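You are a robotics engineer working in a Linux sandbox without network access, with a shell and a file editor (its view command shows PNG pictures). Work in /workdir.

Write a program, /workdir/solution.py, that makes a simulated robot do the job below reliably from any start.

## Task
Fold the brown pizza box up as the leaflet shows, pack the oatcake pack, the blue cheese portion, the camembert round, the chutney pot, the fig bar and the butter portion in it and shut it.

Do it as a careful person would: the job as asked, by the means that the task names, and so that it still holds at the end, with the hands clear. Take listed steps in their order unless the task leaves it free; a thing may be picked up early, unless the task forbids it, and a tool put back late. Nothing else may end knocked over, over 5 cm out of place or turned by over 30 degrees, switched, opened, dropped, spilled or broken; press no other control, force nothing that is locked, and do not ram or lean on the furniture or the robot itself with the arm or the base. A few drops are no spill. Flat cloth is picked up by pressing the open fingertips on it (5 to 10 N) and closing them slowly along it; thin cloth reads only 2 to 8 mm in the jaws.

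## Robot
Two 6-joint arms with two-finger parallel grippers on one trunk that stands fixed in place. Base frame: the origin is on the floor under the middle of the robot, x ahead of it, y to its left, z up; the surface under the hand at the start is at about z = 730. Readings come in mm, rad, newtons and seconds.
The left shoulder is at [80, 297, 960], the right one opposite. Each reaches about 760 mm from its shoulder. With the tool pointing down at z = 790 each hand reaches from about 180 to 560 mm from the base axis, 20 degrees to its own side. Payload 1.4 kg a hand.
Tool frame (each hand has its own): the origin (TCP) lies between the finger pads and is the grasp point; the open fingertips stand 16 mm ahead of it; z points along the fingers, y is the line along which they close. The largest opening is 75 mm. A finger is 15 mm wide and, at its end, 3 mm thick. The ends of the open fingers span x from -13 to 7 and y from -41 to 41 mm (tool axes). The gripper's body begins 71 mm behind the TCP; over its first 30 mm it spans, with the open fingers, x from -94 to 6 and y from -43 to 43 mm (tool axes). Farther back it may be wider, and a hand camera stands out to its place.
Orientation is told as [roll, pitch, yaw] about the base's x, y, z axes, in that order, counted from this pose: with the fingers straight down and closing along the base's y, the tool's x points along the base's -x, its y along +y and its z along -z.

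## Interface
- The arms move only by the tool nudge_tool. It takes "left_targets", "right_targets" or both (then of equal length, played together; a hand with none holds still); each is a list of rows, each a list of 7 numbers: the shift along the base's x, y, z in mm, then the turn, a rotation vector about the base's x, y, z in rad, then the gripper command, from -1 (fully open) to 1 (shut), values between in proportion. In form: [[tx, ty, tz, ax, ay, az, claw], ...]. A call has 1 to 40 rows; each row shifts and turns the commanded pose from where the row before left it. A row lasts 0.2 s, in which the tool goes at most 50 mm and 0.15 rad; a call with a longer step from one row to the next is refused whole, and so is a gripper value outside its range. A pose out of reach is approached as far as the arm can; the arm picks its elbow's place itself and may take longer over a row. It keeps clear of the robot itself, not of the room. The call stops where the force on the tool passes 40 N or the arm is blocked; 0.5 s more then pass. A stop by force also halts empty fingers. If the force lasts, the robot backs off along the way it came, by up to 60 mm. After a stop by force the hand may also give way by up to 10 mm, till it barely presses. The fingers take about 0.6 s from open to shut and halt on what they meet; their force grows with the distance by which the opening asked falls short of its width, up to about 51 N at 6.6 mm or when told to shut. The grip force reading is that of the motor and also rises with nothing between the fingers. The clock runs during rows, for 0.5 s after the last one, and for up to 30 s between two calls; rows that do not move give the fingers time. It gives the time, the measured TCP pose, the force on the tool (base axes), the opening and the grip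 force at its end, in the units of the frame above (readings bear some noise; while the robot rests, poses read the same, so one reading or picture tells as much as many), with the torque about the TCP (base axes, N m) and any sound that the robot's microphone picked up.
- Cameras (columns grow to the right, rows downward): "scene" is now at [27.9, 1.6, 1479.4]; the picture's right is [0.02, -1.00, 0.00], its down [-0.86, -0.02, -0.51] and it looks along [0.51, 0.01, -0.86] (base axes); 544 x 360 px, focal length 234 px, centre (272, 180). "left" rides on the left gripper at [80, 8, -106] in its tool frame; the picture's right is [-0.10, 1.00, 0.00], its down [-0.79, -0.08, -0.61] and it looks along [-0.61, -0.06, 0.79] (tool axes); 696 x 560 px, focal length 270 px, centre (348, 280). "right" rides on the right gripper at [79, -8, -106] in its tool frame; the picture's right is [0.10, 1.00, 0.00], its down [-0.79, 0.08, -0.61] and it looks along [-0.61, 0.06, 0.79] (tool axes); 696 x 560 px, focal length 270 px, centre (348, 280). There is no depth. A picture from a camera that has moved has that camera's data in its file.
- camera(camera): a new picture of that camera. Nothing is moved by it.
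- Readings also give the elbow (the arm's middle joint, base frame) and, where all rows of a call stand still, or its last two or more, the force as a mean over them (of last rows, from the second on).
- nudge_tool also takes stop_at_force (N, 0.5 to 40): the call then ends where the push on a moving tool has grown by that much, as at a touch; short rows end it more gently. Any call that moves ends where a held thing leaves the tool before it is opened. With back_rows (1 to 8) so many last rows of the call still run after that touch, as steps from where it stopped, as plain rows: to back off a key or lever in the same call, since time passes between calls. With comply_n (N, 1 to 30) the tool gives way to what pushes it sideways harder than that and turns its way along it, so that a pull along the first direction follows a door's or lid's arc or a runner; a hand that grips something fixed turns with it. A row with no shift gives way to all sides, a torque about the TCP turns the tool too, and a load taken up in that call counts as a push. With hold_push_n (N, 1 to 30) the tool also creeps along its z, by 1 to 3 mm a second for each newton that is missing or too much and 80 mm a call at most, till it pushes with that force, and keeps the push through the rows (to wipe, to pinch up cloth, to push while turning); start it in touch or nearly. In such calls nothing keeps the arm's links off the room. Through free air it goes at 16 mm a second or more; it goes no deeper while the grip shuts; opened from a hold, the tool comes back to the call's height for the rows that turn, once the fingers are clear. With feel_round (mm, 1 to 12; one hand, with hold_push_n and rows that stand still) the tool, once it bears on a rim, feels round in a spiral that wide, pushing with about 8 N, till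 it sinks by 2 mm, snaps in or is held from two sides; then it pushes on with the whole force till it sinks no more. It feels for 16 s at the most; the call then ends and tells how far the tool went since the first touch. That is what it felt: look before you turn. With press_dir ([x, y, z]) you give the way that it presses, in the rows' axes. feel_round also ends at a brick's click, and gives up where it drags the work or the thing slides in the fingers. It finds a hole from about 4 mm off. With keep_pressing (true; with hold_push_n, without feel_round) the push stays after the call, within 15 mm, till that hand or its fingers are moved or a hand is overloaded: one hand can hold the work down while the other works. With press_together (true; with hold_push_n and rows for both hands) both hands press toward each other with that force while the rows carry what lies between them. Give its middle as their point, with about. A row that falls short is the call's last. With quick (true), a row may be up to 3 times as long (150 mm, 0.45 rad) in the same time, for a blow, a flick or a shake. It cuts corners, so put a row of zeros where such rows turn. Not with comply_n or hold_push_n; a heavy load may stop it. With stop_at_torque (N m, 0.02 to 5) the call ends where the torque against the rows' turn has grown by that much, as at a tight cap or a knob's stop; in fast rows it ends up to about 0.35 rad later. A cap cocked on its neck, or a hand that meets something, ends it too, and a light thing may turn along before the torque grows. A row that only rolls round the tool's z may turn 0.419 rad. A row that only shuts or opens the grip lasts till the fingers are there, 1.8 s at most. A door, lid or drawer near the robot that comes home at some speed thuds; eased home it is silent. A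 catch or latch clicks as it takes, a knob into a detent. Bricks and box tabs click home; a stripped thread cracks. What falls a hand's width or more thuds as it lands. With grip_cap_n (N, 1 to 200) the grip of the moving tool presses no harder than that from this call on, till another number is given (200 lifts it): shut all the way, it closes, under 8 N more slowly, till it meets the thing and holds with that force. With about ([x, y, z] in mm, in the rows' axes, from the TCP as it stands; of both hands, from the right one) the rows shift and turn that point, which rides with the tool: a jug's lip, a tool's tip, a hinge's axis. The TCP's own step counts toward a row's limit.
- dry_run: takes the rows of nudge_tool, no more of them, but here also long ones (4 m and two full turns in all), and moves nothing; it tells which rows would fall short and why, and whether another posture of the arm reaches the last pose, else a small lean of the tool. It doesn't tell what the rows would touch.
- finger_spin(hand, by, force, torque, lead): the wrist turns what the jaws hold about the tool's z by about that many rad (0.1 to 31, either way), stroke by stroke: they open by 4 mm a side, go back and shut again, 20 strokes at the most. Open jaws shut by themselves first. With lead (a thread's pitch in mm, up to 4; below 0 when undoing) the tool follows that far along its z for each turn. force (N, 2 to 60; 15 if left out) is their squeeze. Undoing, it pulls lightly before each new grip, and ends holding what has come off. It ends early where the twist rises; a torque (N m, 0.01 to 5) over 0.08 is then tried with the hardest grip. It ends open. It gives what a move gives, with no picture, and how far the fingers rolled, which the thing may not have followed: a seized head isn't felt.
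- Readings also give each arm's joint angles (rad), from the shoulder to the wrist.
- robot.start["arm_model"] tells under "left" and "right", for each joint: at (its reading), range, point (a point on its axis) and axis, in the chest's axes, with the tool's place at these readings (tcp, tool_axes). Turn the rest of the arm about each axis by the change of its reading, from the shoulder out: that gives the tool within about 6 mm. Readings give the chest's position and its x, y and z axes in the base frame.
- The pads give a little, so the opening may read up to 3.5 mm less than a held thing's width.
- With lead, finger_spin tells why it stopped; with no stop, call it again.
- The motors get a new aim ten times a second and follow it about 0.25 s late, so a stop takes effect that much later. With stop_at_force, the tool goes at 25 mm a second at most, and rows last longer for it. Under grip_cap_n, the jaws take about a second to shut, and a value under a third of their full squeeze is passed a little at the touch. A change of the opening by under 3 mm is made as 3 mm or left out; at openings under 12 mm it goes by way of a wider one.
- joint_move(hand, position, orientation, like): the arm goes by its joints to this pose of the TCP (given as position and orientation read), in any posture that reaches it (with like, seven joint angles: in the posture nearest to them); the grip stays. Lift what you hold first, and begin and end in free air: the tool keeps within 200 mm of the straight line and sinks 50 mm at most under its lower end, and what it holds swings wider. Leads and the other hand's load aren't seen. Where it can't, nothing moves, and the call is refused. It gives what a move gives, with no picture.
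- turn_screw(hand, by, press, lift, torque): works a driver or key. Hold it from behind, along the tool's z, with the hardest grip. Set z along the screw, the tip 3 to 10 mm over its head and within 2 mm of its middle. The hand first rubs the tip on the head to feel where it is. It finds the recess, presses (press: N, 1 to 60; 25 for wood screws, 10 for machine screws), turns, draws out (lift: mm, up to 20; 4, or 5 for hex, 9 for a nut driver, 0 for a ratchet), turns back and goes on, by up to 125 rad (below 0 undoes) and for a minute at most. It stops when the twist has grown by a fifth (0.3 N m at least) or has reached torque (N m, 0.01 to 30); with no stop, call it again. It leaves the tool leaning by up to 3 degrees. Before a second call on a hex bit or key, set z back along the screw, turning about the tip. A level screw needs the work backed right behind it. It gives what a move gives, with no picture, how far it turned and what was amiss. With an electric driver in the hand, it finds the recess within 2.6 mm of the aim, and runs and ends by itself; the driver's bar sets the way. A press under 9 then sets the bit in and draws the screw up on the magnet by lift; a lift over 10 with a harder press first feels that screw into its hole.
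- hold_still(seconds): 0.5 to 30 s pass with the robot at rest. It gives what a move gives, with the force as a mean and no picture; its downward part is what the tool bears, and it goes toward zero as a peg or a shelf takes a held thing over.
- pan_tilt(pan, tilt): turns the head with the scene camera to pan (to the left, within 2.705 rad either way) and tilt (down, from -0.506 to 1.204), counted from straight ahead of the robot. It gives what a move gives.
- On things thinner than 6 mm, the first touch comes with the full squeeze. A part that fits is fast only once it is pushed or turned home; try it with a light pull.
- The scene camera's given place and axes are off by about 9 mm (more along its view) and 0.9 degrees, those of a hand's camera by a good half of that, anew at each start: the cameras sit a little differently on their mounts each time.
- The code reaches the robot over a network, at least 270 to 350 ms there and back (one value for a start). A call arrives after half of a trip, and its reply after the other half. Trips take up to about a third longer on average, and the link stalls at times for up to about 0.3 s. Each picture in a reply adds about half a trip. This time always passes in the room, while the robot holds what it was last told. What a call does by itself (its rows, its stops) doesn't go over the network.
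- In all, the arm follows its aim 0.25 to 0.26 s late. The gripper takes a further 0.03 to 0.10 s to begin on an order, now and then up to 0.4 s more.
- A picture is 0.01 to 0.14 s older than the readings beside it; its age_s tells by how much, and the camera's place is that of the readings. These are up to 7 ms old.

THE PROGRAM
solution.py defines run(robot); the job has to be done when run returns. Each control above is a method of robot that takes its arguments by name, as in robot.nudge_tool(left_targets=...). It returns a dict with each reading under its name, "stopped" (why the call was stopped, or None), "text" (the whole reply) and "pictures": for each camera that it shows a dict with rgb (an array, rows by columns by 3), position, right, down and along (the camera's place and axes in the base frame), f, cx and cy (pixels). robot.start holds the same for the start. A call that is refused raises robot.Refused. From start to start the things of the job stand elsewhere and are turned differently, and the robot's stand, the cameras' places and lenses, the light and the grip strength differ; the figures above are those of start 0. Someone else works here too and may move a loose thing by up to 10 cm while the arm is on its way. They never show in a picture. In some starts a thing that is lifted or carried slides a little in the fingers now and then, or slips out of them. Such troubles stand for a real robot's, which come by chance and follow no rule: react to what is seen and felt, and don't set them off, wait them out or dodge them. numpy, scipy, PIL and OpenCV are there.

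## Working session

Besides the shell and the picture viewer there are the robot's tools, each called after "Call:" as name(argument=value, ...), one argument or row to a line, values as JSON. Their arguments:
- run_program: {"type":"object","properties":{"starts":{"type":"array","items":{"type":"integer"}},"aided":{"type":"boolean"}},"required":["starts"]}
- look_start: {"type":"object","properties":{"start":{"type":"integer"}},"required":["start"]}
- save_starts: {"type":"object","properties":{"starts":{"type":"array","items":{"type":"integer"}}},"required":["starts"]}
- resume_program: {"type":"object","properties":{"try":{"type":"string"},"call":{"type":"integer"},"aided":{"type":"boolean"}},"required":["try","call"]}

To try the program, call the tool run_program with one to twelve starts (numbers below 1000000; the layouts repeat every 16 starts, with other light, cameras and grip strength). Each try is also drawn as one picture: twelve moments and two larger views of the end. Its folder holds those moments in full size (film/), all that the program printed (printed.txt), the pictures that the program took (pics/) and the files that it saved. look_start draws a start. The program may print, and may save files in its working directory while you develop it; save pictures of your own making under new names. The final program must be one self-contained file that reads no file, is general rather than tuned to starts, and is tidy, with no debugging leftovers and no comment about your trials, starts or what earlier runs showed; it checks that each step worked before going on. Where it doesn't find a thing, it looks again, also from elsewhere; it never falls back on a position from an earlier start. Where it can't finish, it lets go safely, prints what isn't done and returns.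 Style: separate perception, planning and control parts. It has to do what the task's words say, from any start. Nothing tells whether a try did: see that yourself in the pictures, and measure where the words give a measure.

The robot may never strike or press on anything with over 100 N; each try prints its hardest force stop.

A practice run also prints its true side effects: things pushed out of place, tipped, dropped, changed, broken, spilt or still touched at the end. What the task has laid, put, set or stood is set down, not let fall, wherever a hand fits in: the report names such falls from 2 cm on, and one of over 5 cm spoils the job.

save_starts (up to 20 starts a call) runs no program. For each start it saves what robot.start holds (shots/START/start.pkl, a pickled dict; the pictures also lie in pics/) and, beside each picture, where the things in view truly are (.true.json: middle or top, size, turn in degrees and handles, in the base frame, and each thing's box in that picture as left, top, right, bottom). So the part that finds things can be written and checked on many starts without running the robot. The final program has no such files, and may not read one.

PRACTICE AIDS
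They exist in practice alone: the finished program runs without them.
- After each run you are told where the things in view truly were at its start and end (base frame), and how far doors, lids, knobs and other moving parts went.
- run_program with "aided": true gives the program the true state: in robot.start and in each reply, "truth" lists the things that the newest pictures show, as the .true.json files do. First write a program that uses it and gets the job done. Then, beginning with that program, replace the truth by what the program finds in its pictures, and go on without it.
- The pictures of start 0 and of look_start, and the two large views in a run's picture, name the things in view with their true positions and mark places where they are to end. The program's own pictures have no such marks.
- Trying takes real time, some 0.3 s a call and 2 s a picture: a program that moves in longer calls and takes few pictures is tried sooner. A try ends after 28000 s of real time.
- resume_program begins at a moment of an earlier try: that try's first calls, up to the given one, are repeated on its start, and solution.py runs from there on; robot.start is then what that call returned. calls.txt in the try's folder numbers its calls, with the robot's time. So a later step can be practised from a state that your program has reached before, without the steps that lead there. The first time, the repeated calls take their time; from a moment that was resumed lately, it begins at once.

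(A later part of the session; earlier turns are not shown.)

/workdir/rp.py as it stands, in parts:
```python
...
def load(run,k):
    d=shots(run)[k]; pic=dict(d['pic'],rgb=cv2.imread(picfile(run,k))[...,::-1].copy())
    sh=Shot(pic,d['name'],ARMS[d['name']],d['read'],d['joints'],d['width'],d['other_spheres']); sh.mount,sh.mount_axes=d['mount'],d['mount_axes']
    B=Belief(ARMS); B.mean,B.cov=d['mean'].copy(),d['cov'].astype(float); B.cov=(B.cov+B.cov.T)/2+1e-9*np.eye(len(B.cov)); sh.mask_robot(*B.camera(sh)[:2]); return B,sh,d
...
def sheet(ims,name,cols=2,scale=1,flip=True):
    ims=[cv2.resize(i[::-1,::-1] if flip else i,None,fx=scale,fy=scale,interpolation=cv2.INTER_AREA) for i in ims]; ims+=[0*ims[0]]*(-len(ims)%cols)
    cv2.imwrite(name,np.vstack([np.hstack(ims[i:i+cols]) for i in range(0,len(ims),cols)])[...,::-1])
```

```bash
cd /workdir; cat src/b_see.py; cat dev.py; cat x1.py; cat lg.sh sm.sh mb.sh mk.sh fk.sh
```

```text
# ==================================================================================== perception

def edge_samples(spacing=12.0):
    """Points along all cut edges and creases of the blank."""
    rows = []
    for index, panel in enumerate(PANELS.values()):
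        corners = panel.outline
        winding = np.sign(cross(corners, np.roll(corners, -1, 0))[:, 2].sum())
        for k, (a, b) in enumerate(zip(corners, np.roll(corners, -1, 0))):
            count, along = int(round(norm(b - a) / spacing)), unit(b - a)
            for t in (np.arange(count) + 0.5) / max(count, 1):
                point, crease = a + (b - a) * t, k == len(corners) - 1
                joined = any(child.parent == panel.name and abs((point - child.hinge) @ child.out) < 0.7
                             and abs(along @ child.out) < 0.1 for child in PANELS.values())
                if panel.parent and not joined:
                    rows.append([index, crease, *point, *along, *(winding * cross(along, UP))])
    rows = np.array(rows)
    return rows[:, 0].astype(int), rows[:, 1] > 0, rows[:, 2:5], rows[:, 5:8], rows[:, 8:11]


EDGE_PANEL, EDGE_IS_CREASE, EDGE_POINT, EDGE_ALONG, EDGE_OUT = edge_samples()
HULLS = [cv2.convexHull(p.outline[:, :2].astype('f4'))[:, 0] for p in PANELS.values()]


class Camera:
    def __init__(self, picture, position, axes):
        self.f, self.centre = picture['f'], np.array([picture['cx'], picture['cy']]) - 0.5
        self.position, self.axes = position, axes

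    def project(self, points):
        local = (points - self.position) @ self.axes
        depth = np.maximum(local[..., 2:], 1e-3)
        return self.centre + self.f * local[..., :2] / depth, depth[..., 0]

    def on_plane(self, pixels, height):
        rays = np.concatenate([(pixels - self.centre) / self.f, np.ones_like(pixels[..., :1])], -1) @ self.axes.T
        return self.position + rays * (height - self.position[2]) / np.minimum(rays[..., 2:], -1e-3)


class Shot:
    """A hand camera's picture, with the arm's state and a mask of what the robot doesn't cover."""

    def __init__(self, picture, name, arm, read, joints, width, other_spheres):
        self.picture, self.name, self.joints = picture, name, joints
        self.rgb = np.asarray(picture['rgb'])
        smooth = cv2.GaussianBlur(self.rgb.astype('f4'), (0, 0), 0.8)
        self.grey = cv2.GaussianBlur(np.log(self.rgb.astype('f4').mean(2) + 6), (0, 0), 0.7)
        self.hsv = cv2.cvtColor(smooth / 255, cv2.COLOR_RGB2HSV)
        self.colours = np.log(smooth + 12)
        self.colours -= 0.6 * self.colours.mean(2, keepdims=True)
        p, R = arm.pose(read)
        axes = Rotation.from_matrix(np.array([picture[k] for k in ('right', 'down', 'along')]).T).as_matrix()
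        self.mount, self.mount_axes = R.T @ (picture['position'] - p), R.T @ axes
        self.width, self.other_spheres = width, other_spheres
        self.clear = None

    def mask_robot(self, camera, tool):
        covered = np.zeros(self.grey.shape, 'u1')
        parts = [[(x, y, z) for x in (-94, 10) for y in (-56, 56) for z in (-66, -135)]]
        for s in (-1, 1):
            parts.append([(x, s * (self.width / 2 + y), z) for z, low, thick in ((16, -6, 3), (-15, -30, 10), (-65, -94, 32))
                          for x in (low, 7) for y in (0, thick)])
        for part in parts:
            pixels, _ = camera.project(tool[0] + np.array(part) @ tool[1].T)
            cv2.fillConvexPoly(covered, cv2.convexHull(np.clip(pixels, -5e3, 5e3).astype('i4')), 1)
        for (u, v), depth, radius in zip(*camera.project(self.other_spheres[:, :3]), self.other_spheres[:, 3]):
            if depth > 40 and max(abs(u), abs(v)) < 5e3:
                cv2.circle(covered, (int(u), int(v)), int(1.2 * radius * camera.f / depth), 1, -1)
        self.clear = cv2.erode(1 - covered, np.ones((15, 15)), borderValue=0).astype('f4')


def lookup(image, pixels):
    flat = np.clip(pixels, -9, 5e3).astype('f4').reshape(len(pixels), -1, 2)
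    values = cv2.remap(image, flat, None, cv2.INTER_LINEAR, borderMode=cv2.BORDER_REPLICATE)
    return values.reshape(pixels.shape[:-1] + image.shape[2:])


def spots_around(centre, reach, step=5.0):
    offsets = np.arange(-reach, reach + step / 2, step)
    return np.array([(centre[0] + x, centre[1] + y) for x in offsets for y in offsets])


def fingertip_offset(shot, camera, finger):
    """How many pixels a dark fingertip shows off its place for a camera in the tool frame, and how clearly."""
    outline = np.array([(-32, 0.7, -15), (-8, 0.7, 16), (5, 1.2, 16), (5, 3.2, 16), (5, 5.7, 0), (5, 8.7, -15)])
    corners = camera.project((outline + [0, shot.width / 2, 0]) * [1, finger, 1])[0]
    sides, offset = np.diff(corners, axis=0), np.zeros(2)
    points = (corners[:-1] + sides * np.linspace(0.1, 0.9, 7)[:, None, None]).reshape(-1, 2)
    normals = np.tile(sides[:, ::-1] * [finger, -finger] / norm(sides, axis=1)[:, None], (7, 1))
    for reach, step in ((30, 1), (1, 0.2)):
        offsets = spots_around(offset, reach, step)
        inner, outer = (lookup(shot.grey, points + offsets[:, None] + k * normals) for k in (-1.5, 1.5))
        contrast = np.maximum(outer - inner, 0)
        scores = (contrast / (contrast + 0.5)).mean(1)
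        offset = offsets[scores.argmax()]
    return offset, scores.max()


def hidden_by_box(points, eye, turns, shifts, own=-1, ignore=()):
    """Which points have a panel between them and the eye."""
    hidden = np.zeros(len(points), bool)
    for k, hull in enumerate(HULLS):
        if NAMES[k] not in ignore:
            local, start = (points - shifts[k]) @ turns[k], (eye - shifts[k]) @ turns[k]
            height = (local[:, 2] - CARD / 2) * np.sign(start[2] - CARD / 2)
            share = (CARD / 2 - start[2]) / np.where(height < 0, local[:, 2] - start[2], 1)
            crossing = start[:2] + (local[:, :2] - start[:2]) * share[:, None]
            sides, offsets = np.roll(hull, -1, 0) - hull, crossing[:, None] - hull
            inside = (sides[:, 0] * offsets[..., 1] - sides[:, 1] * offsets[..., 0]) / norm(sides, axis=1) > 0.3
            hidden |= (height < -1) & inside.all(1) & (own != k)
    return hidden


class Edges:
    """The box's edges as a camera would see them, and the traces of edges in the picture across each."""

    def __init__(self, camera, place, angles, ignore=(), only=None):
        self.camera = camera
        self.turns, self.shifts = turns, shifts = panel_poses(place, angles)
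        R, angle = turns[EDGE_PANEL], np.asarray(angles)[EDGE_PANEL]
        middle, along, out = (np.einsum('nij,nj->ni', R, v) for v in (EDGE_POINT, EDGE_ALONG, EDGE_OUT))
        middle += shifts[EDGE_PANEL]
        sight = camera.position - middle
        face = np.sign((sight * R[:, :, 2]).sum(1))
        inset = EDGE_IS_CREASE * (face > 0) * CARD / 2 * np.tan(rad(np.clip(angle, 0, 120) / 2))
        points = middle + R[:, :, 2] * (face * CARD / 2)[:, None] - out * inset[:, None]
        wanted = np.array([n not in ignore and (only is None or rides_on(n, only)) for n in NAMES])[EDGE_PANEL]
        lifted = points + R[:, :, 2] * face[:, None] * 0.5 - out * EDGE_IS_CREASE[:, None]
        keep = wanted & (camera.project(points)[1] > 25)
        keep[keep] = ~hidden_by_box(lifted[keep], camera.position, turns, shifts, EDGE_PANEL[keep], ignore)
        self.panel, self.points, self.along = EDGE_PANEL[keep], points[keep], along[keep]
        self.soft = (EDGE_IS_CREASE & (angle < 14))[keep]
        self.pixels, self.depth = camera.project(self.points)
        self.stroke = camera.project(self.points + self.along)[0] - self.pixels
        across = camera.project(self.points + out[keep])[0] - self.pixels
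        self.normal = self.stroke[:, ::-1] * [1, -1] / (norm(self.stroke, axis=1)[:, None] + 1e-9)
        scale = (across * self.normal).sum(1)
        self.normal *= np.where(scale < 0, -1, 1)[:, None]
        self.step = np.where(self.soft, np.clip(0.55 * abs(scale), 0.45, 1.5), 0.6)
        cut_face_seen = (sight * out).sum(1) > 0.25 * norm(sight, axis=1)
        self.darkens = (cut_face_seen & ~EDGE_IS_CREASE)[keep]
        self.telling = (np.minimum(abs((sight * R[:, :, 2]).sum(1)) / norm(sight, axis=1) / 0.2, 1) * ~EDGE_IS_CREASE)[keep]

    def trace(self, shot, reach):
        """Peaks of edge strength (0 to 1) within `reach` steps to either side of each sample."""
        offsets = np.arange(-reach - 16, reach + 17)
        line = self.pixels[:, None] + self.normal[:, None] * (self.step[:, None] * offsets)[..., None]
        length = norm(self.stroke, axis=1, keepdims=True) + 1e-9
        taps = (self.stroke * np.clip(6 * length, 3, 14) / length)[:, None] * np.linspace(-1, 1, 9)[:, None]
        profile = lookup(shot.grey, line[:, :, None] + taps[:, None]).mean(2)
        clear = lookup(shot.clear, line) > 0.5
        slope = gaussian_filter1d(profile, 1.7, order=1) * 6
        sharp = abs(slope) - 0.7 * abs(gaussian_filter1d(profile, 8, order=1)) * 6
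        sharp *= np.where(self.darkens[:, None] & (slope > 0), 0.25, 1)
        valley = gaussian_filter1d(profile, 8) - gaussian_filter1d(profile, 3.2)
        valley -= 2.5 * abs(gaussian_filter1d(profile, 6, order=1))
        strength = np.where(self.soft[:, None], valley / 0.012, sharp / 0.05)
        peak = (strength > np.roll(strength, 1, 1)) & (strength >= np.roll(strength, -1, 1)) & (strength > 0) & clear
        self.peaks = (peak * strength ** 2 / (1 + strength ** 2))[:, 16:-16]
        self.clear = clear[:, 16:-16]
        return self

    def support(self, blur):
        """For each sample and offset: how much edge lies near, and where its middle is."""
        offsets = np.arange(self.peaks.shape[1]) - self.peaks.shape[1] // 2
        weight, moment = (gaussian_filter1d(v, blur, mode='constant') * blur * 2.5 for v in (self.peaks, self.peaks * offsets))
        return weight, moment / (weight + 1e-9)

    def gradient(self):
        """How many steps each sample moves across itself for a twist (turn, shift) of its panel."""
        camera = self.camera
        slant = ((self.pixels - camera.centre) * self.normal).sum(1, keepdims=True)
        push = np.c_[camera.f * self.normal, -slant] @ camera.axes.T / (self.depth * self.step)[:, None]
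        return np.c_[cross(self.points, push), push]


def evidence(weight, clear):
    """Log odds that a sample lies on an edge of the box."""
    return np.log(0.35 + 2.6 * np.minimum(weight, 1)) * clear


def twists(points, axes):
    return np.c_[axes, cross(points, axes)]


class Belief:
    """Gaussian estimate of the arms' errors, the box's place and its creases.

    For each arm: joint offsets (6) and gains (6), tilt and shift of its foot (6), turn and shift of its
    camera (6). JITTER is the error of a single picture's camera pose."""

    ARM = {'right': slice(0, 24), 'left': slice(24, 48)}
    PLACE, ANGLES, JITTER = slice(48, 51), slice(51, 51 + len(NAMES)), slice(-6, None)

    def __init__(self, arms):
        self.arms = arms
        self.jitter = np.array([rad(0.15)] * 3 + [0.5] * 3)
        self.cov = np.diag(np.r_[np.ones(51), np.full(len(NAMES), 1e-3), self.jitter] ** 2)
        self.mean = np.zeros(len(self.cov))
        for name, where in self.ARM.items():
            arm = arms[name]
            p, _, points, axes = arm.chain(arm.solve(arm.middle, DOWN_POSE))
            root = np.diag(np.r_[rad([0.9] * 3 + [2.6] * 3), [0.009] * 6, rad([0.3, 0.5, 0.3]), [3.5] * 3, [rad(0.4)] * 3, [4.5] * 3])
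            root[15:18, :6] = -cross(axes, p - points).T @ root[:6, :6]
            self.cov[where, where] = root @ root.T
            self.mean[where][13] = rad(-0.8)
        self.random, self.mount_checks = np.random.default_rng(0), dict.fromkeys(arms, 0)

    place = property(lambda self: self.mean[self.PLACE])
    angles = property(lambda self: self.mean[self.ANGLES])

    def true_arm(self, name, mean=None):
        """The arm as it truly stands, with the offsets and gains of its joints."""
        errors = (self.mean if mean is None else mean)[self.ARM[name]]
        return self.arms[name].moved(errors[12:15], errors[15:18]), errors[:6].copy(), errors[6:12].copy()

    def angle(self, name):
        return self.angles[NAMES.index(name)]

    def reset(self, where, values, spread):
        self.mean[where] = values
        self.cov[where, :] = self.cov[:, where] = 0
        index = np.arange(len(self.mean))[where]
        self.cov[index, index] = np.square(spread)

    def set_angle(self, name, value, spread):
        self.reset(self.ANGLES.start + NAMES.index(name), value, spread)

    def loosen(self, shift, yaw):
        """The box may have moved by about this much."""
        self.cov[self.PLACE, self.PLACE] += np.diag([shift, shift, yaw]) ** 2

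    def camera(self, shot, mean=None):
        """The camera's estimated pose, the tool's, and the twists of the camera by the state's parts."""
        mean = self.mean if mean is None else mean
        mount = mean[self.ARM[shot.name]][18:] + mean[self.JITTER]
        arm, offsets, gains = self.true_arm(shot.name, mean)
        swing = shot.joints - arm.home
        p, R, points, axes = arm.chain(shot.joints + offsets + gains * swing)
        camera = Camera(shot.picture, p + R @ (shot.mount + mount[3:]), R @ spin(mount[:3]) @ shot.mount_axes)
        joints, still = twists(points, axes), np.zeros((3, 3))
        moves = np.r_[joints, joints * swing[:, None], twists(arm.middle, np.eye(3)), np.c_[still, np.eye(3)],
                      twists(camera.position, R.T), np.c_[still, R.T]]
        return camera, (p, R), moves

    def check_mount(self, shot):
        """Learn how a camera sits on its hand from where its first pictures show the open fingertips."""
        def camera(mount):
            return Camera(shot.picture, shot.mount + mount[3:], spin(mount[:3]) @ shot.mount_axes)

        if shot.width < 55 or self.mount_checks[shot.name] >= 6:
            return
        where = np.arange(len(self.mean))[self.ARM[shot.name]][18:]
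        for finger in (-1, 1):
            mount, tip, J = self.mean[where], tip_offset(finger, shot.width) + 5 * EX, np.zeros((2, len(self.mean)))
            offset, quality = fingertip_offset(shot, camera(mount), finger)
            pixels = np.array([camera(mount + step).project(tip)[0] for step in np.eye(7, 6, -1) * 1e-4])
            J[:, where] = (pixels[1:] - pixels[0]).T / 1e-4
            weight = np.linalg.inv(J @ self.cov @ J.T + 3 * np.eye(2))
            if quality > 0.45 and offset @ weight @ offset < 16:
                gain = self.cov @ J.T @ weight
                self.mean, self.cov = self.mean + gain @ offset, self.cov - gain @ J @ self.cov
                self.mount_checks[shot.name] += 1

    def jacobian(self, shot, edges, mean):
        gradient, moves = edges.gradient(), self.camera(shot, mean)[2]
        J = np.zeros((len(gradient), len(mean)))
        J[:, self.ARM[shot.name]] = -gradient @ moves.T
        J[:, self.JITTER] = -gradient @ moves[18:].T
        J[:, self.PLACE] = np.c_[gradient[:, 3:5], gradient @ rad(twists(edges.shifts[:1], UP[None])[0])]
< truncated lines 273-321 >
            self.cov[arm, arm] += np.diag([rad(0.02)] * 6 + [0] * 9 + [0.1] * 3 + [0] * 6) ** 2
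        return True

    def rough_places(self, shot, xs, ys, yaws, ignore, count=4):
        """The likeliest places of the box on a grid, by the picture's edges of each direction."""
        maps = []
        for heading in np.arange(12) * 15:
            u, v = np.meshgrid(np.arange(-9, 10), np.arange(-9, 10))
            along, across = u * cos(heading) + v * sin(heading), v * cos(heading) - u * sin(heading)
            bell = np.exp(-along ** 2 / 40 - across ** 2 / 4.5)
            kernels = (bell * across, bell * (across ** 2 - (bell * across ** 2).sum() / bell.sum()))
            step, valley = (cv2.filter2D(shot.grey, -1, (2 * k / abs(k).sum()).astype('f4')) for k in kernels)
            for strength in (abs(step) / 0.05, np.maximum(valley - 0.5 * abs(step), 0) / 0.02):
                near = cv2.dilate(strength ** 2 / (1 + strength ** 2) * shot.clear, np.ones((9, 9)))
                maps.append((near - cv2.GaussianBlur(near, (0, 0), 16)) * shot.clear)
        maps, camera, results = np.array(maps), self.camera(shot)[0], []
        shifts = np.array([(x, y, 0) for x in xs for y in ys])
        for yaw in yaws:
            edges = Edges(camera, (xs.mean(), ys.mean(), yaw), self.angles, ignore)
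            points = edges.points[::2] + (shifts - shifts.mean(0))[:, None]
            pixels = camera.project(points)[0]
            stroke = camera.project(points + edges.along[::2])[0] - pixels
            layer = np.rint(deg(np.arctan2(stroke[..., 1], stroke[..., 0])) / 15).astype(int) % 12 * 2 + edges.soft[::2]
            u, v = np.clip(pixels, 0, np.array(shot.grey.shape[::-1]) - 1).astype(int).T
            results.append(np.c_[shifts[:, :2], np.full(len(shifts), yaw), maps[layer.T, v, u].sum(0)])
        results, places = np.concatenate(results), []
        for _ in range(count):
            places.append(results[results[:, 3].argmax(), :3])
            results = results[(abs(results[:, :3] - places[-1]) > (20, 20, 7)).any(1)]
        return places

    def find(self, shot, xs, ys, yaws, doubtful=()):
        """Search a wide area for the box; tells whether it was found."""
        shot.mask_robot(*self.camera(shot)[:2])
        results, mean, cov, ignore = [], self.mean, self.cov, riders(doubtful)
        for place in self.rough_places(shot, xs, ys, yaws, ignore):
            self.mean, self.cov = mean.copy(), cov.copy()
            self.reset(self.PLACE, place, (25, 25, 5))
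            results.append(self.settle(shot, self.mean, 0.6, 400, ignore))
        self.mean, self.cov = mean, cov
        return self.accept(*max(results, key=lambda r: r[0]))

    def scan(self, shot, mean, name, angles):
        """The angle at which a panel's cut edges fit the picture best, and their evidence; a view edge on counts little."""
        camera, scores = self.camera(shot, mean)[0], []
        for angle in angles:
            trial = mean[self.ANGLES].copy()
            trial[NAMES.index(name)] = angle
            edges = Edges(camera, mean[self.PLACE], trial, only=name)
            scores.append(edges.telling @ evidence(edges.trace(shot, 8).support(3.0)[0][:, 8], edges.clear[:, 8]) if len(edges.points) else 0)
        return angles[np.argmax(scores)], max(scores)

    def track(self, shot, unknown=None, doubtful=()):
        """Update from a picture; tells whether the box was recognised.

        `unknown` maps panels to the range in which their angle is sought; `doubtful` ones are left out."""
        shot.mask_robot(*self.camera(shot)[:2])
        ignore, cov = riders([*(unknown or {}), *doubtful]), self.cov.copy()
        fit = self.settle(shot, self.mean, ignore=ignore)
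        if fit[3] < 0.72:
            self.loosen(20, 5)
            wider = self.settle(shot, self.mean, 1.0, 600, ignore)
            if wider[0] > fit[0] + 8:
                fit = wider
            else:
                self.cov = cov
        if unknown and fit[3] > 0.45:
            mean = fit[1]
            for name, (low, high) in unknown.items():
                angle, _ = self.scan(shot, mean, name, np.arange(low, high + 1, 2.5))
                self.set_angle(name, angle, 4)
                mean[self.ANGLES.start + NAMES.index(name)] = angle
            fit = self.settle(shot, mean, 0.1, 20, riders(doubtful))
        return self.accept(*fit)


# ------------------------------------------------------------------ development harness (not part of the program)
import os, pickle, time, functools, traceback
TN={'right side':'near side','left side':'far side','right front ear':'near front ear','left front ear':'far front ear','right back ear':'near back ear','left back ear':'far back ear','front wall':'front','wall top':'rim','inner wall':'inner','back wall':'back','lid':'lid','lid flap':'flap','right lid wing':'near wing','left lid wing':'far wing'}
SH={n:''.join(w[0] for w in n.split()).upper() if ' ' in n else n for n in NAMES}
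ints=lambda v:' '.join(f'{x:.0f}' for x in v)
class Dev:
    def __init__(s,robot):
        s.robot=robot; s.start=robot.start; s.Refused=robot.Refused; s.n=0; s.t=0; s.A={n:0. for n in NAMES}; s.shown=dict(s.A); s.box=None; s.live=set(); s.tilt=0; s.T={}; s.f=open('log.txt','w'); s.shots=[]; s.points={}; s.bench=None; s.note(robot.start); s.fits=[]
    def log(s,*a): print(*a,file=s.f,flush=True)
    def note(s,r):
        s.t=r.get('time_s',s.t)
        if r.get('truth'): s.live={TN.get(t['name'].replace('brown pizza box ','')) for t in r['truth']}
        for t in r.get('truth') or []:
            n=t['name'].replace('brown pizza box ',''); s.T[t['name']]=t
            if n in TN: s.A[TN[n]]=t['now']
            if t['name']=='brown pizza box': s.box=np.r_[t['centre'][:2],t['yaw']%360-180]; s.tilt=t['tilt']
    def truth(s):
        if s.box is None: return ''
        ch=[n for n in NAMES if abs(s.A[n]-s.shown[n])>1.9]; s.shown.update({n:s.A[n] for n in ch})
        return '| '+' '.join(f'{SH[n]}={s.A[n]:.0f}' for n in ch)+f' [{ints(s.box)}{" t%d"%s.tilt if s.tilt else ""}]'
    def __getattr__(s,k):
        def call(**kw):
            s.n+=1
            try: r=getattr(s.robot,k)(**kw)
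            except s.Refused as e: s.log('  REFUSED',k,e); raise
            s.note(r); s.last=(k,kw)
            if r.get('stopped'): s.log('  STOP',s.n,r['stopped'][:130])
            for key,v in r.items():
                if key not in('stopped','text','time_s','chest position','chest axes','head pan, tilt','truth','pictures','arm_model','taken') and not key.startswith(('left_','right_')) and 'joints allow' not in key and not key.startswith('stop'): s.log('  EXTRA',s.n,key,str(v)[:110])
            return r
        return call
def felt(h):
    p,R,P,A=h.arm.chain(h.q); J=cross(A,h.tip(h.aim.finger)[0]-P)/1000; w=1/(FRICTION*STIFFNESS)
    return np.linalg.lstsq(J*w[:,None],STIFFNESS*(h.aim.plain+h.aim.lead*.5-h.read_joints)*w,rcond=None)[0]
def wrap(cls,name,before=None,after=None):
    f=getattr(cls,name)
    @functools.wraps(f)
    def g(self,*a,**k):
        if before: before(self,*a,**k)
        try: r=f(self,*a,**k)
        except Interrupted as e:
            if not hasattr(e,'said'): e.said=1; D.log('  INTERRUPTED',name,str(e)[:60],[f'{t.name}:{t.lineno}' for t in traceback.extract_tb(e.__traceback__) if t.name!='g'][-4:])
            raise
        if after: after(self,r,*a,**k)
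        return r
    setattr(cls,name,g)
def on_take(b,r,reply):
    k,kw=D.last; F=D.bench.frame; out=[]
    for h in b.hands:
        if h.name+'_targets' in kw or k=='hold_still' and h.aim.squeeze:
            (t,R),(g,Rg)=h.tip(h.aim.finger),h.aimed_tip(h.aim.finger)
            out.append(f"{h.name[0].upper()}({ints(F.local(t))}) e({ints((t-g)@F.R)}) r({ints(deg(turn_between(Rg,R))@F.R)}) f({ints(felt(h)@F.R)}) w{h.width:.0f} g{h.grip:.0f}")
    D.log(f'  {D.n} {D.t:.0f}s',*out,D.truth())
def on_shoot(b,shot,hand,*a):
    B=D.bench.belief; d={k:v for k,v in shot.__dict__.items() if k in('name','joints','mount','mount_axes','width','other_spheres')}
    d.update(n=D.n,pic={k:v for k,v in shot.picture.items() if k!='rgb'},mean=B.mean.copy(),cov=B.cov.astype('f4'),doubts=dict(D.bench.doubts),box=D.box,A=dict(D.A),read=hand.read_joints,foods={f.name:D.T.get(f.name) for f in D.bench.foods}); D.shots.append(d)
def on_accept(B,ok,score,mean,cov,found):
    e='' if D.box is None else f'err({ints(mean[B.PLACE]-D.box)}) '+' '.join(f'{SH[n]}{a-D.A[n]:+.0f}' for n,a in zip(NAMES,mean[B.ANGLES]) if abs(a-D.A[n])>3.5 and n in D.live and n not in riders(D.bench.doubts))
    D.shots[-1].update(after=mean.copy(),ok=ok,score=score,found=found)
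    D.log(f'  {D.n} look{len(D.shots)-1} {D.shots[-1]["name"][0]} {"ok" if ok else "REJECT"} {found:.2f}/{score:.0f} ({ints(mean[B.PLACE])})',e,D.truth())
def on_seek(f,r,shot,camera,spots):
    t=D.T.get(f.name); e='' if t is None or r[0] is None else ints(np.r_[r[0][:2]-t['centre'][:2],0 if f.round else (r[0][2]-t['yaw'])%180-90])
    D.log(f'    {f.name[:7]} {r[1]:.2f} at({"" if r[0] is None else ints(r[0])}) err({e})')
def snapshot():
    b=D.bench; keep=lambda o,skip:{k:v for k,v in o.__dict__.items() if k not in skip}
    return pickle.dumps(dict(belief=(b.belief.mean,b.belief.cov),checks=b.belief.mount_checks,hands=[keep(h,('arm','nominal')) for h in b.body.hands],foods=[(f.place,f.floor) for f in b.foods],site=b.site and b.site.__dict__,bench=keep(b,('body','left','right','belief','foods','site','persist')),
        folder=keep(D.folder,('bench','body','belief','left','right')),packed=[f.name for f in D.packer.packed],dev=(D.A,D.box,D.T)))
def restore(S):
    b=D.bench; S=pickle.loads(S); b.belief.mean,b.belief.cov=S['belief']; b.belief.mount_checks=S.get('checks',b.belief.mount_checks); b.__dict__.update(S['bench']); D.folder.__dict__.update(S['folder']); D.A,D.box,D.T=S['dev']
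    for h,d in zip(b.body.hands,S['hands']): h.__dict__.update(d)
    b.calibrate()
    for f,(p,z) in zip(b.foods,S['foods']): f.place,f.floor=p,z
    D.packer.packed=[f for f in b.foods if f.name in S['packed']]
    if S['site']: b.site=Site(*S['site']['args']); b.site.args=S['site']['args']
def dev_run(robot,only=None,limit=1100,once=None,resume=None,patch=None,go_on=(),tries={}):
    global D
    D=Dev(robot); bench=D.bench=Bench(D); folder=D.folder=Folder(bench); packer=D.packer=Packer(bench); steps=job(bench,folder,packer)
    wrap(Body,'take',after=on_take); wrap(Body,'shoot',after=on_shoot); wrap(Belief,'accept',after=on_accept); wrap(Food,'seek',after=on_seek)
    wrap(Site,'__init__',after=lambda s,r,*a:(setattr(s,'args',a),D.log(' site',ints(a))))
    fmt=lambda a:getattr(a,'name',None) or (f'{a.food.name[:7]} {a.hand.name} L{a.lengthwise:d} p{a.pitch}' if isinstance(a,Grasp) else f'({ints(a)})' if isinstance(a,(np.ndarray,tuple)) else f'{a:.0f}' if isinstance(a,float) else str(a) if isinstance(a,(str,int)) else '')
    for cls,names in((Folder,'lift roll_up bend_over pin turn_ear sweep seat_tabs hold_front tuck_flap'),(Bench,'drag carry grip_side search free_hands'),(Packer,'take stow take_stock'),(Body,'withdraw regain')):
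        for n in names.split(): wrap(cls,n,before=lambda s,*a,n=n,**k:D.log(' >',n,*map(fmt,a if n not in('sweep','tuck_flap') else ())))
    wrap(Folder,'measure',after=lambda s,r,n:D.log(f' = {n} {r:.0f} (true {D.A[n]:.0f}) over {s.overfolds[n]:d}'))
    if patch: patch(D)
    def staged(name,step):
        def g(self=None):
            if not any(h.rows for h in bench.body.hands): D.points[D.n]=(name,snapshot())
            if D.t>limit: raise TimeoutError
            D.log(f'# {name} n={D.n} t={D.t:.0f} cpu={time.process_time():.0f}')
            try: return step()
            except Interrupted as e:
                if not hasattr(e,'said'): D.log('  INTERRUPTED',str(e)[:60],[f'{t.name}:{t.lineno}' for t in traceback.extract_tb(e.__traceback__) if t.name!='g'][-4:])
                raise
        g.title=name; return g
    if resume:
        D.n=resume[1]; D.points={k:v for k,v in pickle.load(open(f'/workdir/runs/{resume[0]}/points.pkl','rb')).items() if k<=D.n}; name,S=D.points[D.n]; restore(S)
        steps=steps[[s[0] for s in steps].index(name):]
    if once: steps=[(n,f,1 if any(w in n for w in once) else k) for n,f,k in steps]
    steps=[(n,f,([v for w,v in tries.items() if w in n]+[k])[0]) for n,f,k in steps]
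    if go_on:
        per=bench.persist
        def persist(step,k):
            ok=per(step,k)
            if not ok: D.log('  FAILED',getattr(step,'title',''))
            if not ok and any(w in getattr(step,'title','') for w in go_on): return per(bench.stand_clear,2)
            return ok
        bench.persist=persist
    if only: steps=[s for s in steps if any(w in s[0] for w in only)]
    try: work(bench,[(n,staged(n,f),k) for n,f,k in steps])
    except Exception: D.log(traceback.format_exc()); print(traceback.format_exc()[-400:])
    finally:
        D.log(f'# END n={D.n} t={D.t:.0f}',' '.join(f'{SH[n]}={a:.0f}' for n,a in D.A.items())); pickle.dump(D.shots,open('shots.pkl','wb')); pickle.dump(D.points,open('points.pkl','wb'))
def this_start():
    import re; m=re.search(r'start(\d+)',os.getcwd()); return int(m.group(1)) if m else 0
def batch(robot):
    dev_run(robot,limit=1450,tries={'roll':3,'shut':2,'raise':4})
#!/bin/bash
# lg.sh RUN_startK 'step words' [max lines] : log of a step
awk -v w="$2" '/^#/{on=index($0,w)>0} on&&!/taken/' /workdir/runs/$1/log.txt | sed 's/ r([-0-9 ]*)//g; s/-0\b/0/g; s/  */ /g' | cut -c1-${W:-150} | head -${3:-40}
#!/bin/bash
# sm.sh RUN_startK : condensed story
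awk '/^#/{s=$0; sub(/ n=.*/,"",s); if(s!=p){printf "\n%s @%s:",s,$(NF-2); p=s}} /^ =/{printf " =%s/%s",$(NF-4),$(NF-2)} /^ >/{if($2!~/free_hands|regain|withdraw|sweep/)printf " %s",$2} /STOP/{printf " [STOP%s %s]",$2,substr($0,index($0,"):")+3,22)} /REJECT/{printf " [REJ%s %s]",$1,$5} /INTERRUPTED/&&!/stopped/{printf " [INT %s]",substr($0,15,70)} /EXTRA/&&!/taken/{printf " [%s]",substr($0,9,60)} /Error/{print}' /workdir/runs/$1/log.txt | sed 's/)//g' | cut -c1-${W:-600}
#!/bin/bash
# mb.sh : dev build that runs batch() of x1.py
cd /workdir; (cat src/*.py dev.py x1.py; echo "def run(robot): batch(robot)") > solution.py
#!/bin/bash
# mk.sh 'args of dev_run' [extra files]  |  mk.sh final
cd /workdir
if [ "$1" == final ]; then cat src/*.py > solution.py; else (cat src/*.py dev.py $2; printf "def run(robot): dev_run(robot,$1)\n") > solution.py; fi
#!/bin/bash
cd /workdir; echo "$@" | tr ' ' '\n' | xargs -P2 -I{} sh -c 'OMP_NUM_THREADS=1 python3 fake2.py {} >/tmp/fk{}.out 2>&1'
for i in "$@"; do echo "== $i $(tail -c 200 /tmp/fk$i.out | tr '\n' ' ') $(tail -1 /tmp/fake/start$i/log.txt | cut -c1-24)"; awk '/^#/{s=$0} /^ >/{o=$0} /!!|INTERR/{k=s o $1 $2; sub(/ n=.*cpu=[0-9]*/,"",k); if(!(k in seen)){seen[k]=1; t=s; sub(/ n=.*/,"",t); print t,o,$0}}' /tmp/fake/start$i/log.txt | cut -c1-190 | head -${N:-8}; done
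```

```bash
cd /workdir; W=230 ./lg.sh 062_start98 "raise" 70 | head -60
```

```text
# raise the back wall n=278 t=791 cpu=18
 279 795s R(-1 -200 78) e(-1 0 -4) f(0 0 2) w60 g0 | [452 -92 0]
 280 look53 r ok 0.78/32 (450 -92 -1) err(-2 0 -1) FW+4 | [452 -92 0]
 > hold_front
 > regain left
 281 796s | [452 -92 0]
 282 800s L(-2 89 83) e(3 -6 5) f(0 0 -4) w45 g0 | [452 -92 0]
 283 look54 l ok 0.74/60 (449 -92 0) err(-3 0 0) rim+4 FW+4 | [452 -92 0]
 284 804s L(-6 94 26) e(-1 -1 0) f(0 0 -2) w9 g54 | [452 -96 -1 t1]
 285 806s L(-6 95 28) e(-1 0 2) f(0 0 -10) w9 g53 | [452 -96 -1 t1]
 286 813s R(-93 -301 18) e(-1 -1 -4) f(0 0 1) w3 g19 | NW=89 [451 -96 -1 t1]
 287 817s R(-102 -91 202) e(-10 -38 6) f(-1 6 -3) w3 g15 | front=90 rim=85 inner=96 lid=-9 NBE=89 NW=86 [447 -90 -4 t3]
 288 822s L(-6 101 28) e(-1 6 2) f(0 -1 -12) w9 g53 R(-102 -90 202) e(-10 -37 5) f(-1 6 -3) w3 g15 | [448 -90 -4 t3]
 289 826s R(-92 -185 194) e(0 2 -3) f(-1 0 6) w26 g0 | lid=-1 NBE=85 NW=89 [453 -94 -1 t1]
 290 829s L(-4 94 73) e(1 -1 -3) f(0 0 2) w40 g0 | rim=83 [453 -95 -1]
# raise the back wall n=290 t=829 cpu=18
 291 833s R(-149 -122 149) e(1 -2 -1) f(0 0 -1) w60 g0 | [453 -95 -1]
 292 look55 r ok 0.72/61 (450 -92 -1) err(-3 3 0) rim+4 | [453 -95 -1]
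```

```bash
cd /workdir; cat > /tmp/t3.py <<'E'
import sys; sys.path.insert(0,'/workdir')
from rp import *
ims=[]
for run,k in(('062_start98',55),('062_start96',51),('062_start97',50),('062_start99',53)):
    B,sh,d=load(run,k); print(run,k,d['name'],d['n'],{k:round(v) for k,v in d['A'].items() if k in('back','lid')}, np.round(d['after'][B.ANGLES][[4,5]]) if 'after' in d else None)
    ims.append(sh.rgb.copy())
sheet(ims,'/tmp/v.png',2,.75)
E
python3 /tmp/t3.py; ls runs/062_start98 runs/062_start98/film; cat runs/062_start98/printed.txt | tail -5
```

```text
062_start98 55 right 292 {'back': -1, 'lid': -2} [25.  4.]
062_start96 51 right 296 {'back': -1, 'lid': -5} [30.  6.]
062_start97 50 right 280 {'back': -2, 'lid': -11} [28.  4.]
062_start99 53 right 306 {'back': -1, 'lid': 1} [31.  6.]
runs/062_start98:
calls.txt
film
film.png
log.txt
pics
points.pkl
printed.txt
shots.pkl
solution.py

runs/062_start98/film:
00_0s.png
01_36s.png
02_88s.png
03_128s.png
04_186s.png
05_271s.png
06_438s.png
07_616s.png
08_768s.png
09_905s.png
10_1121s.png
11_1256s.png
  File "solution.py", line 1883, in plan
    pairs = zip(*linear_sum_assignment([[cost for cost, _ in row] for row in table]))
                 ~~~~~~~~~~~~~~~~~~~~~^^^^^^^^^^^^^^^^^^^^^^^^^^^^^^^^^^^^^^^^^^^^^^
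ValueError: expected a matrix (2-D array), got a 1 array
```

View /tmp/v.png

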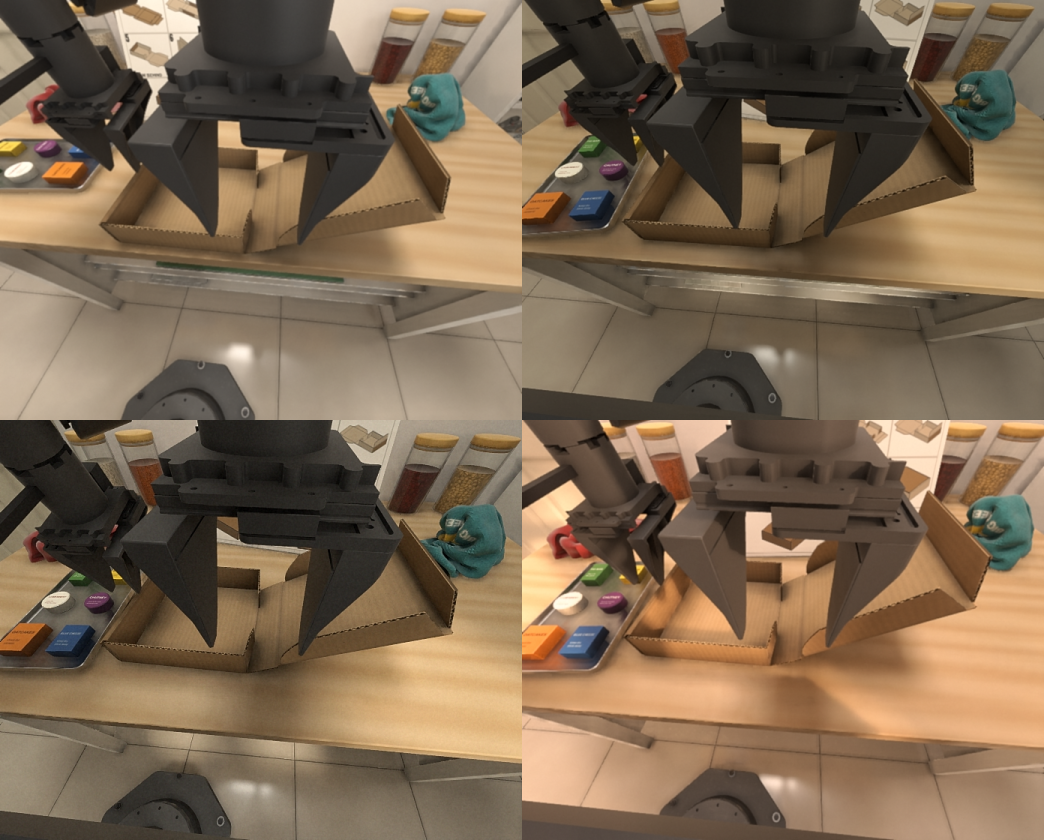

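```bash
cd /workdir; for s in 97 98; do echo "=== $s"; W=170 ./lg.sh 062_start$s "pack" 60 | grep -v "^ *[a-z]* *[a-z]* *0\.[5-9]" | head -42; done
```

```text
=== 97
# pack the foods n=280 t=792 cpu=18
 > take_stock
 281 796s R(-140 -372 199) e(-4 -1 -1) f(0 0 2) w60 g0 | [423 -194 -1]
 282 799s L(-22 32 122) e(-2 2 -8) f(0 0 1) w60 g0 | [423 -194 -1]
 283 look51 l ok 0.74/97 (415 -193 -1) err(-8 1 0) rim+5 FFE-8 | [423 -194 -1]
 oatcake 0.21 at(346 -136 84) err(-4 -207 81)
 blue ch 0.00 at() err()
 camembe 0.00 at() err()
 chutney 0.00 at() err()
 fig bar 0.00 at() err()
 butter 0.00 at() err()
 284 803s L(-53 324 198) e(0 1 -2) f(0 0 -1) w60 g0 | lid=-2 flap=82 [423 -194 -1]
 chutney 0.00 at() err()
 286 806s L(-7 405 200) e(-3 2 0) f(0 0 1) w60 g0 | [423 -194 -1]
 > take butter right L1 p25
 288 818s L(-130 563 200) e(-1 3 0) f(0 0 1) w60 g0 | back=31 [423 -194 -1]
 289 823s R(94 202 63) e(-6 -2 -9) f(0 0 2) w75 g0 | [423 -194 -1]
 291 826s R(101 207 38) e(-1 2 3) f(0 1 -2) w61 g0 | [423 -194 -1]
 292 830s R(107 210 13) e(5 5 6) f(0 0 -1) w41 g7 | [423 -194 -1]
 > stow butter right L1 p25 (51 -39)
 293 834s R(52 -42 69) e(-2 -3 -3) f(0 0 1) w41 g7 | [423 -194 -1]
 294 look55 r ok 0.78/55 (416 -194 -2) err(-7 0 -1) rim+5 FFE-8 | [423 -194 -1]
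 295 836s R(52 -42 35) e(-3 -3 -2) f(1 0 -3) w41 g8 | [423 -194 -1]
 296 837s R(53 -40 36) e(-1 -1 -1) f(1 0 -2) w41 g7 | [423 -194 -1]
 297 840s R(54 -40 11) e(-1 -1 4) f(2 0 -8) w42 g8 | [423 -194 -1]
 298 842s R(61 -39 78) e(7 0 2) f(-2 0 3) w51 g0 | [423 -194 -1]
 > take oatcake right L1 p15
 299 846s R(-82 265 75) e(-4 0 3) f(0 0 0) w75 g0 | [423 -194 -1]
 301 848s R(-83 261 34) e(-4 -1 1) f(0 0 -2) w75 g0 | [423 -194 -1]
 302 850s R(-82 258 28) e(-3 -4 -6) f(0 0 0) w75 g0 | [423 -194 -1]
 303 851s R(-80 260 30) e(-1 -2 -4) f(0 0 1) w75 g0 | [423 -194 -1]
 304 855s R(-77 264 7) e(2 2 1) f(0 0 1) w54 g4 | [423 -194 -1]
 > stow oatcake right L1 p15 (0 -39)
 305 859s R(0 -42 68) e(-1 -3 -4) f(0 0 1) w54 g4 | [423 -194 -1]
 306 look57 r ok 0.76/70 (417 -194 -2) err(-6 0 -1) rim+5 | [423 -194 -1]
 307 862s R(-1 -41 33) e(-2 -2 -3) f(0 0 -1) w54 g5 | [423 -194 -1]
 308 863s R(-1 -41 33) e(-1 -2 -3) f(0 0 1) w54 g4 | [423 -194 -1]
 309 864s R(-1 -39 33) e(-2 0 -2) f(0 0 2) w54 g5 | [423 -194 -1]
 310 867s R(-3 -40 5) e(-4 -1 -1) f(0 0 -4) w54 g4 | [423 -194 -1]
 311 869s R(4 -38 75) e(4 1 -1) f(-2 -1 5) w63 g0 | [423 -194 -1]
 > take chutney right L1 p15
 312 872s R(11 196 73) e(-3 3 1) f(0 0 -1) w75 g0 | [423 -194 -1]
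=== 98
# pack the foods n=292 t=833 cpu=19
 > take_stock
 293 837s R(-180 -469 202) e(-4 0 2) f(0 0 0) w60 g0 | [453 -95 -1]
 294 840s L(-22 29 121) e(-2 -1 -9) f(0 0 2) w60 g0 | [453 -95 -1]
 295 look56 l ok 0.86/108 (448 -93 0) err(-5 2 1) | [453 -95 -1]
 oatcake 0.21 at(413 -18 84) err(-76 -196 -11)
 blue ch 0.00 at() err()
 camembe 0.00 at() err()
 chutney 0.00 at() err()
 fig bar 0.00 at() err()
 butter 0.00 at() err()
 296 843s L(-84 227 194) e(-4 5 -6) f(0 -1 3) w60 g0 | flap=82 [453 -95 -1]
 oatcake 0.40 at(471 178 95) err(-18 0 0)
 blue ch 0.00 at() err()
 camembe 0.43 at(454 151 0) err(-28 -111 0)
 butter 0.35 at(530 347 84) err(-21 -6 -11)
 298 847s L(-28 305 200) e(3 2 0) f(0 0 -1) w60 g0 | [453 -95 -1]
 camembe 0.42 at(557 377 0) err(75 115 0)
 butter 0.40 at(540 346 7) err(-11 -7 -88)
 300 850s L(-123 109 199) e(-4 -3 -1) f(0 0 1) w60 g0 | [453 -95 -1]
 camembe 0.43 at(560 235 0) err(78 -27 0)
 butter 0.10 at(549 331 155) err(-2 -22 60)
 302 853s L(-149 294 200) e(1 2 0) f(0 0 0) w60 g0 | [453 -95 -1]
 butter 0.00 at() err()
 304 858s L(-30 153 203) e(0 1 3) f(0 0 -1) w60 g0 | [453 -95 -1]
 butter 0.00 at() err()
 > take oatcake right L1 p25
 306 867s L(-154 465 200) e(-2 3 0) f(0 -1 1) w60 g0 | [453 -95 -1]
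 307 872s R(39 269 78) e(-1 -1 6) f(-2 -2 3) w75 g0 | [453 -95 -1]
 309 874s R(25 264 29) e(-4 -6 -12) f(-1 -1 3) w75 g0 | [453 -95 -1]
 310 876s R(26 269 35) e(-3 -1 -6) f(-2 -1 4) w75 g0 | [453 -95 -1]
 311 877s R(26 269 35) e(-3 -1 -5) f(-2 -1 4) w75 g0 | [453 -95 -1]
 312 881s R(30 272 16) e(1 2 3) f(0 0 1) w54 g6 | [453 -95 -1]
 > stow oatcake right L1 p25 (51 -39)
 313 884s R(53 -43 63) e(-1 -4 -9) f(-1 0 4) w54 g6 | [449 -258 -14 t3]
 314 look63 r REJECT 0.18/-92 (483 -69 0) err(34 189 14) back-4 | back=30 [449 -258 -14 t3]
 315 887s R(54 -41 36) e(-1 -2 -1) f(1 0 -2) w54 g5 | [447 -261 -14]
 316 890s R(58 -38 14) e(4 1 7) f(1 0 -6) w54 g5 | [446 -266 -14]
 317 892s R(60 -38 76) e(5 1 0) f(-2 -1 3) w64 g0 | [445 -271 -15]
 > take chutney left L1 p33
 318 896s R(-178 -469 201) e(-3 0 1) f(0 0 0) w64 g0 | [445 -271 -15]
 319 899s L(104 361 72) e(0 -3 0) f(1 0 -1) w75 g0 | [445 -271 -15]
```

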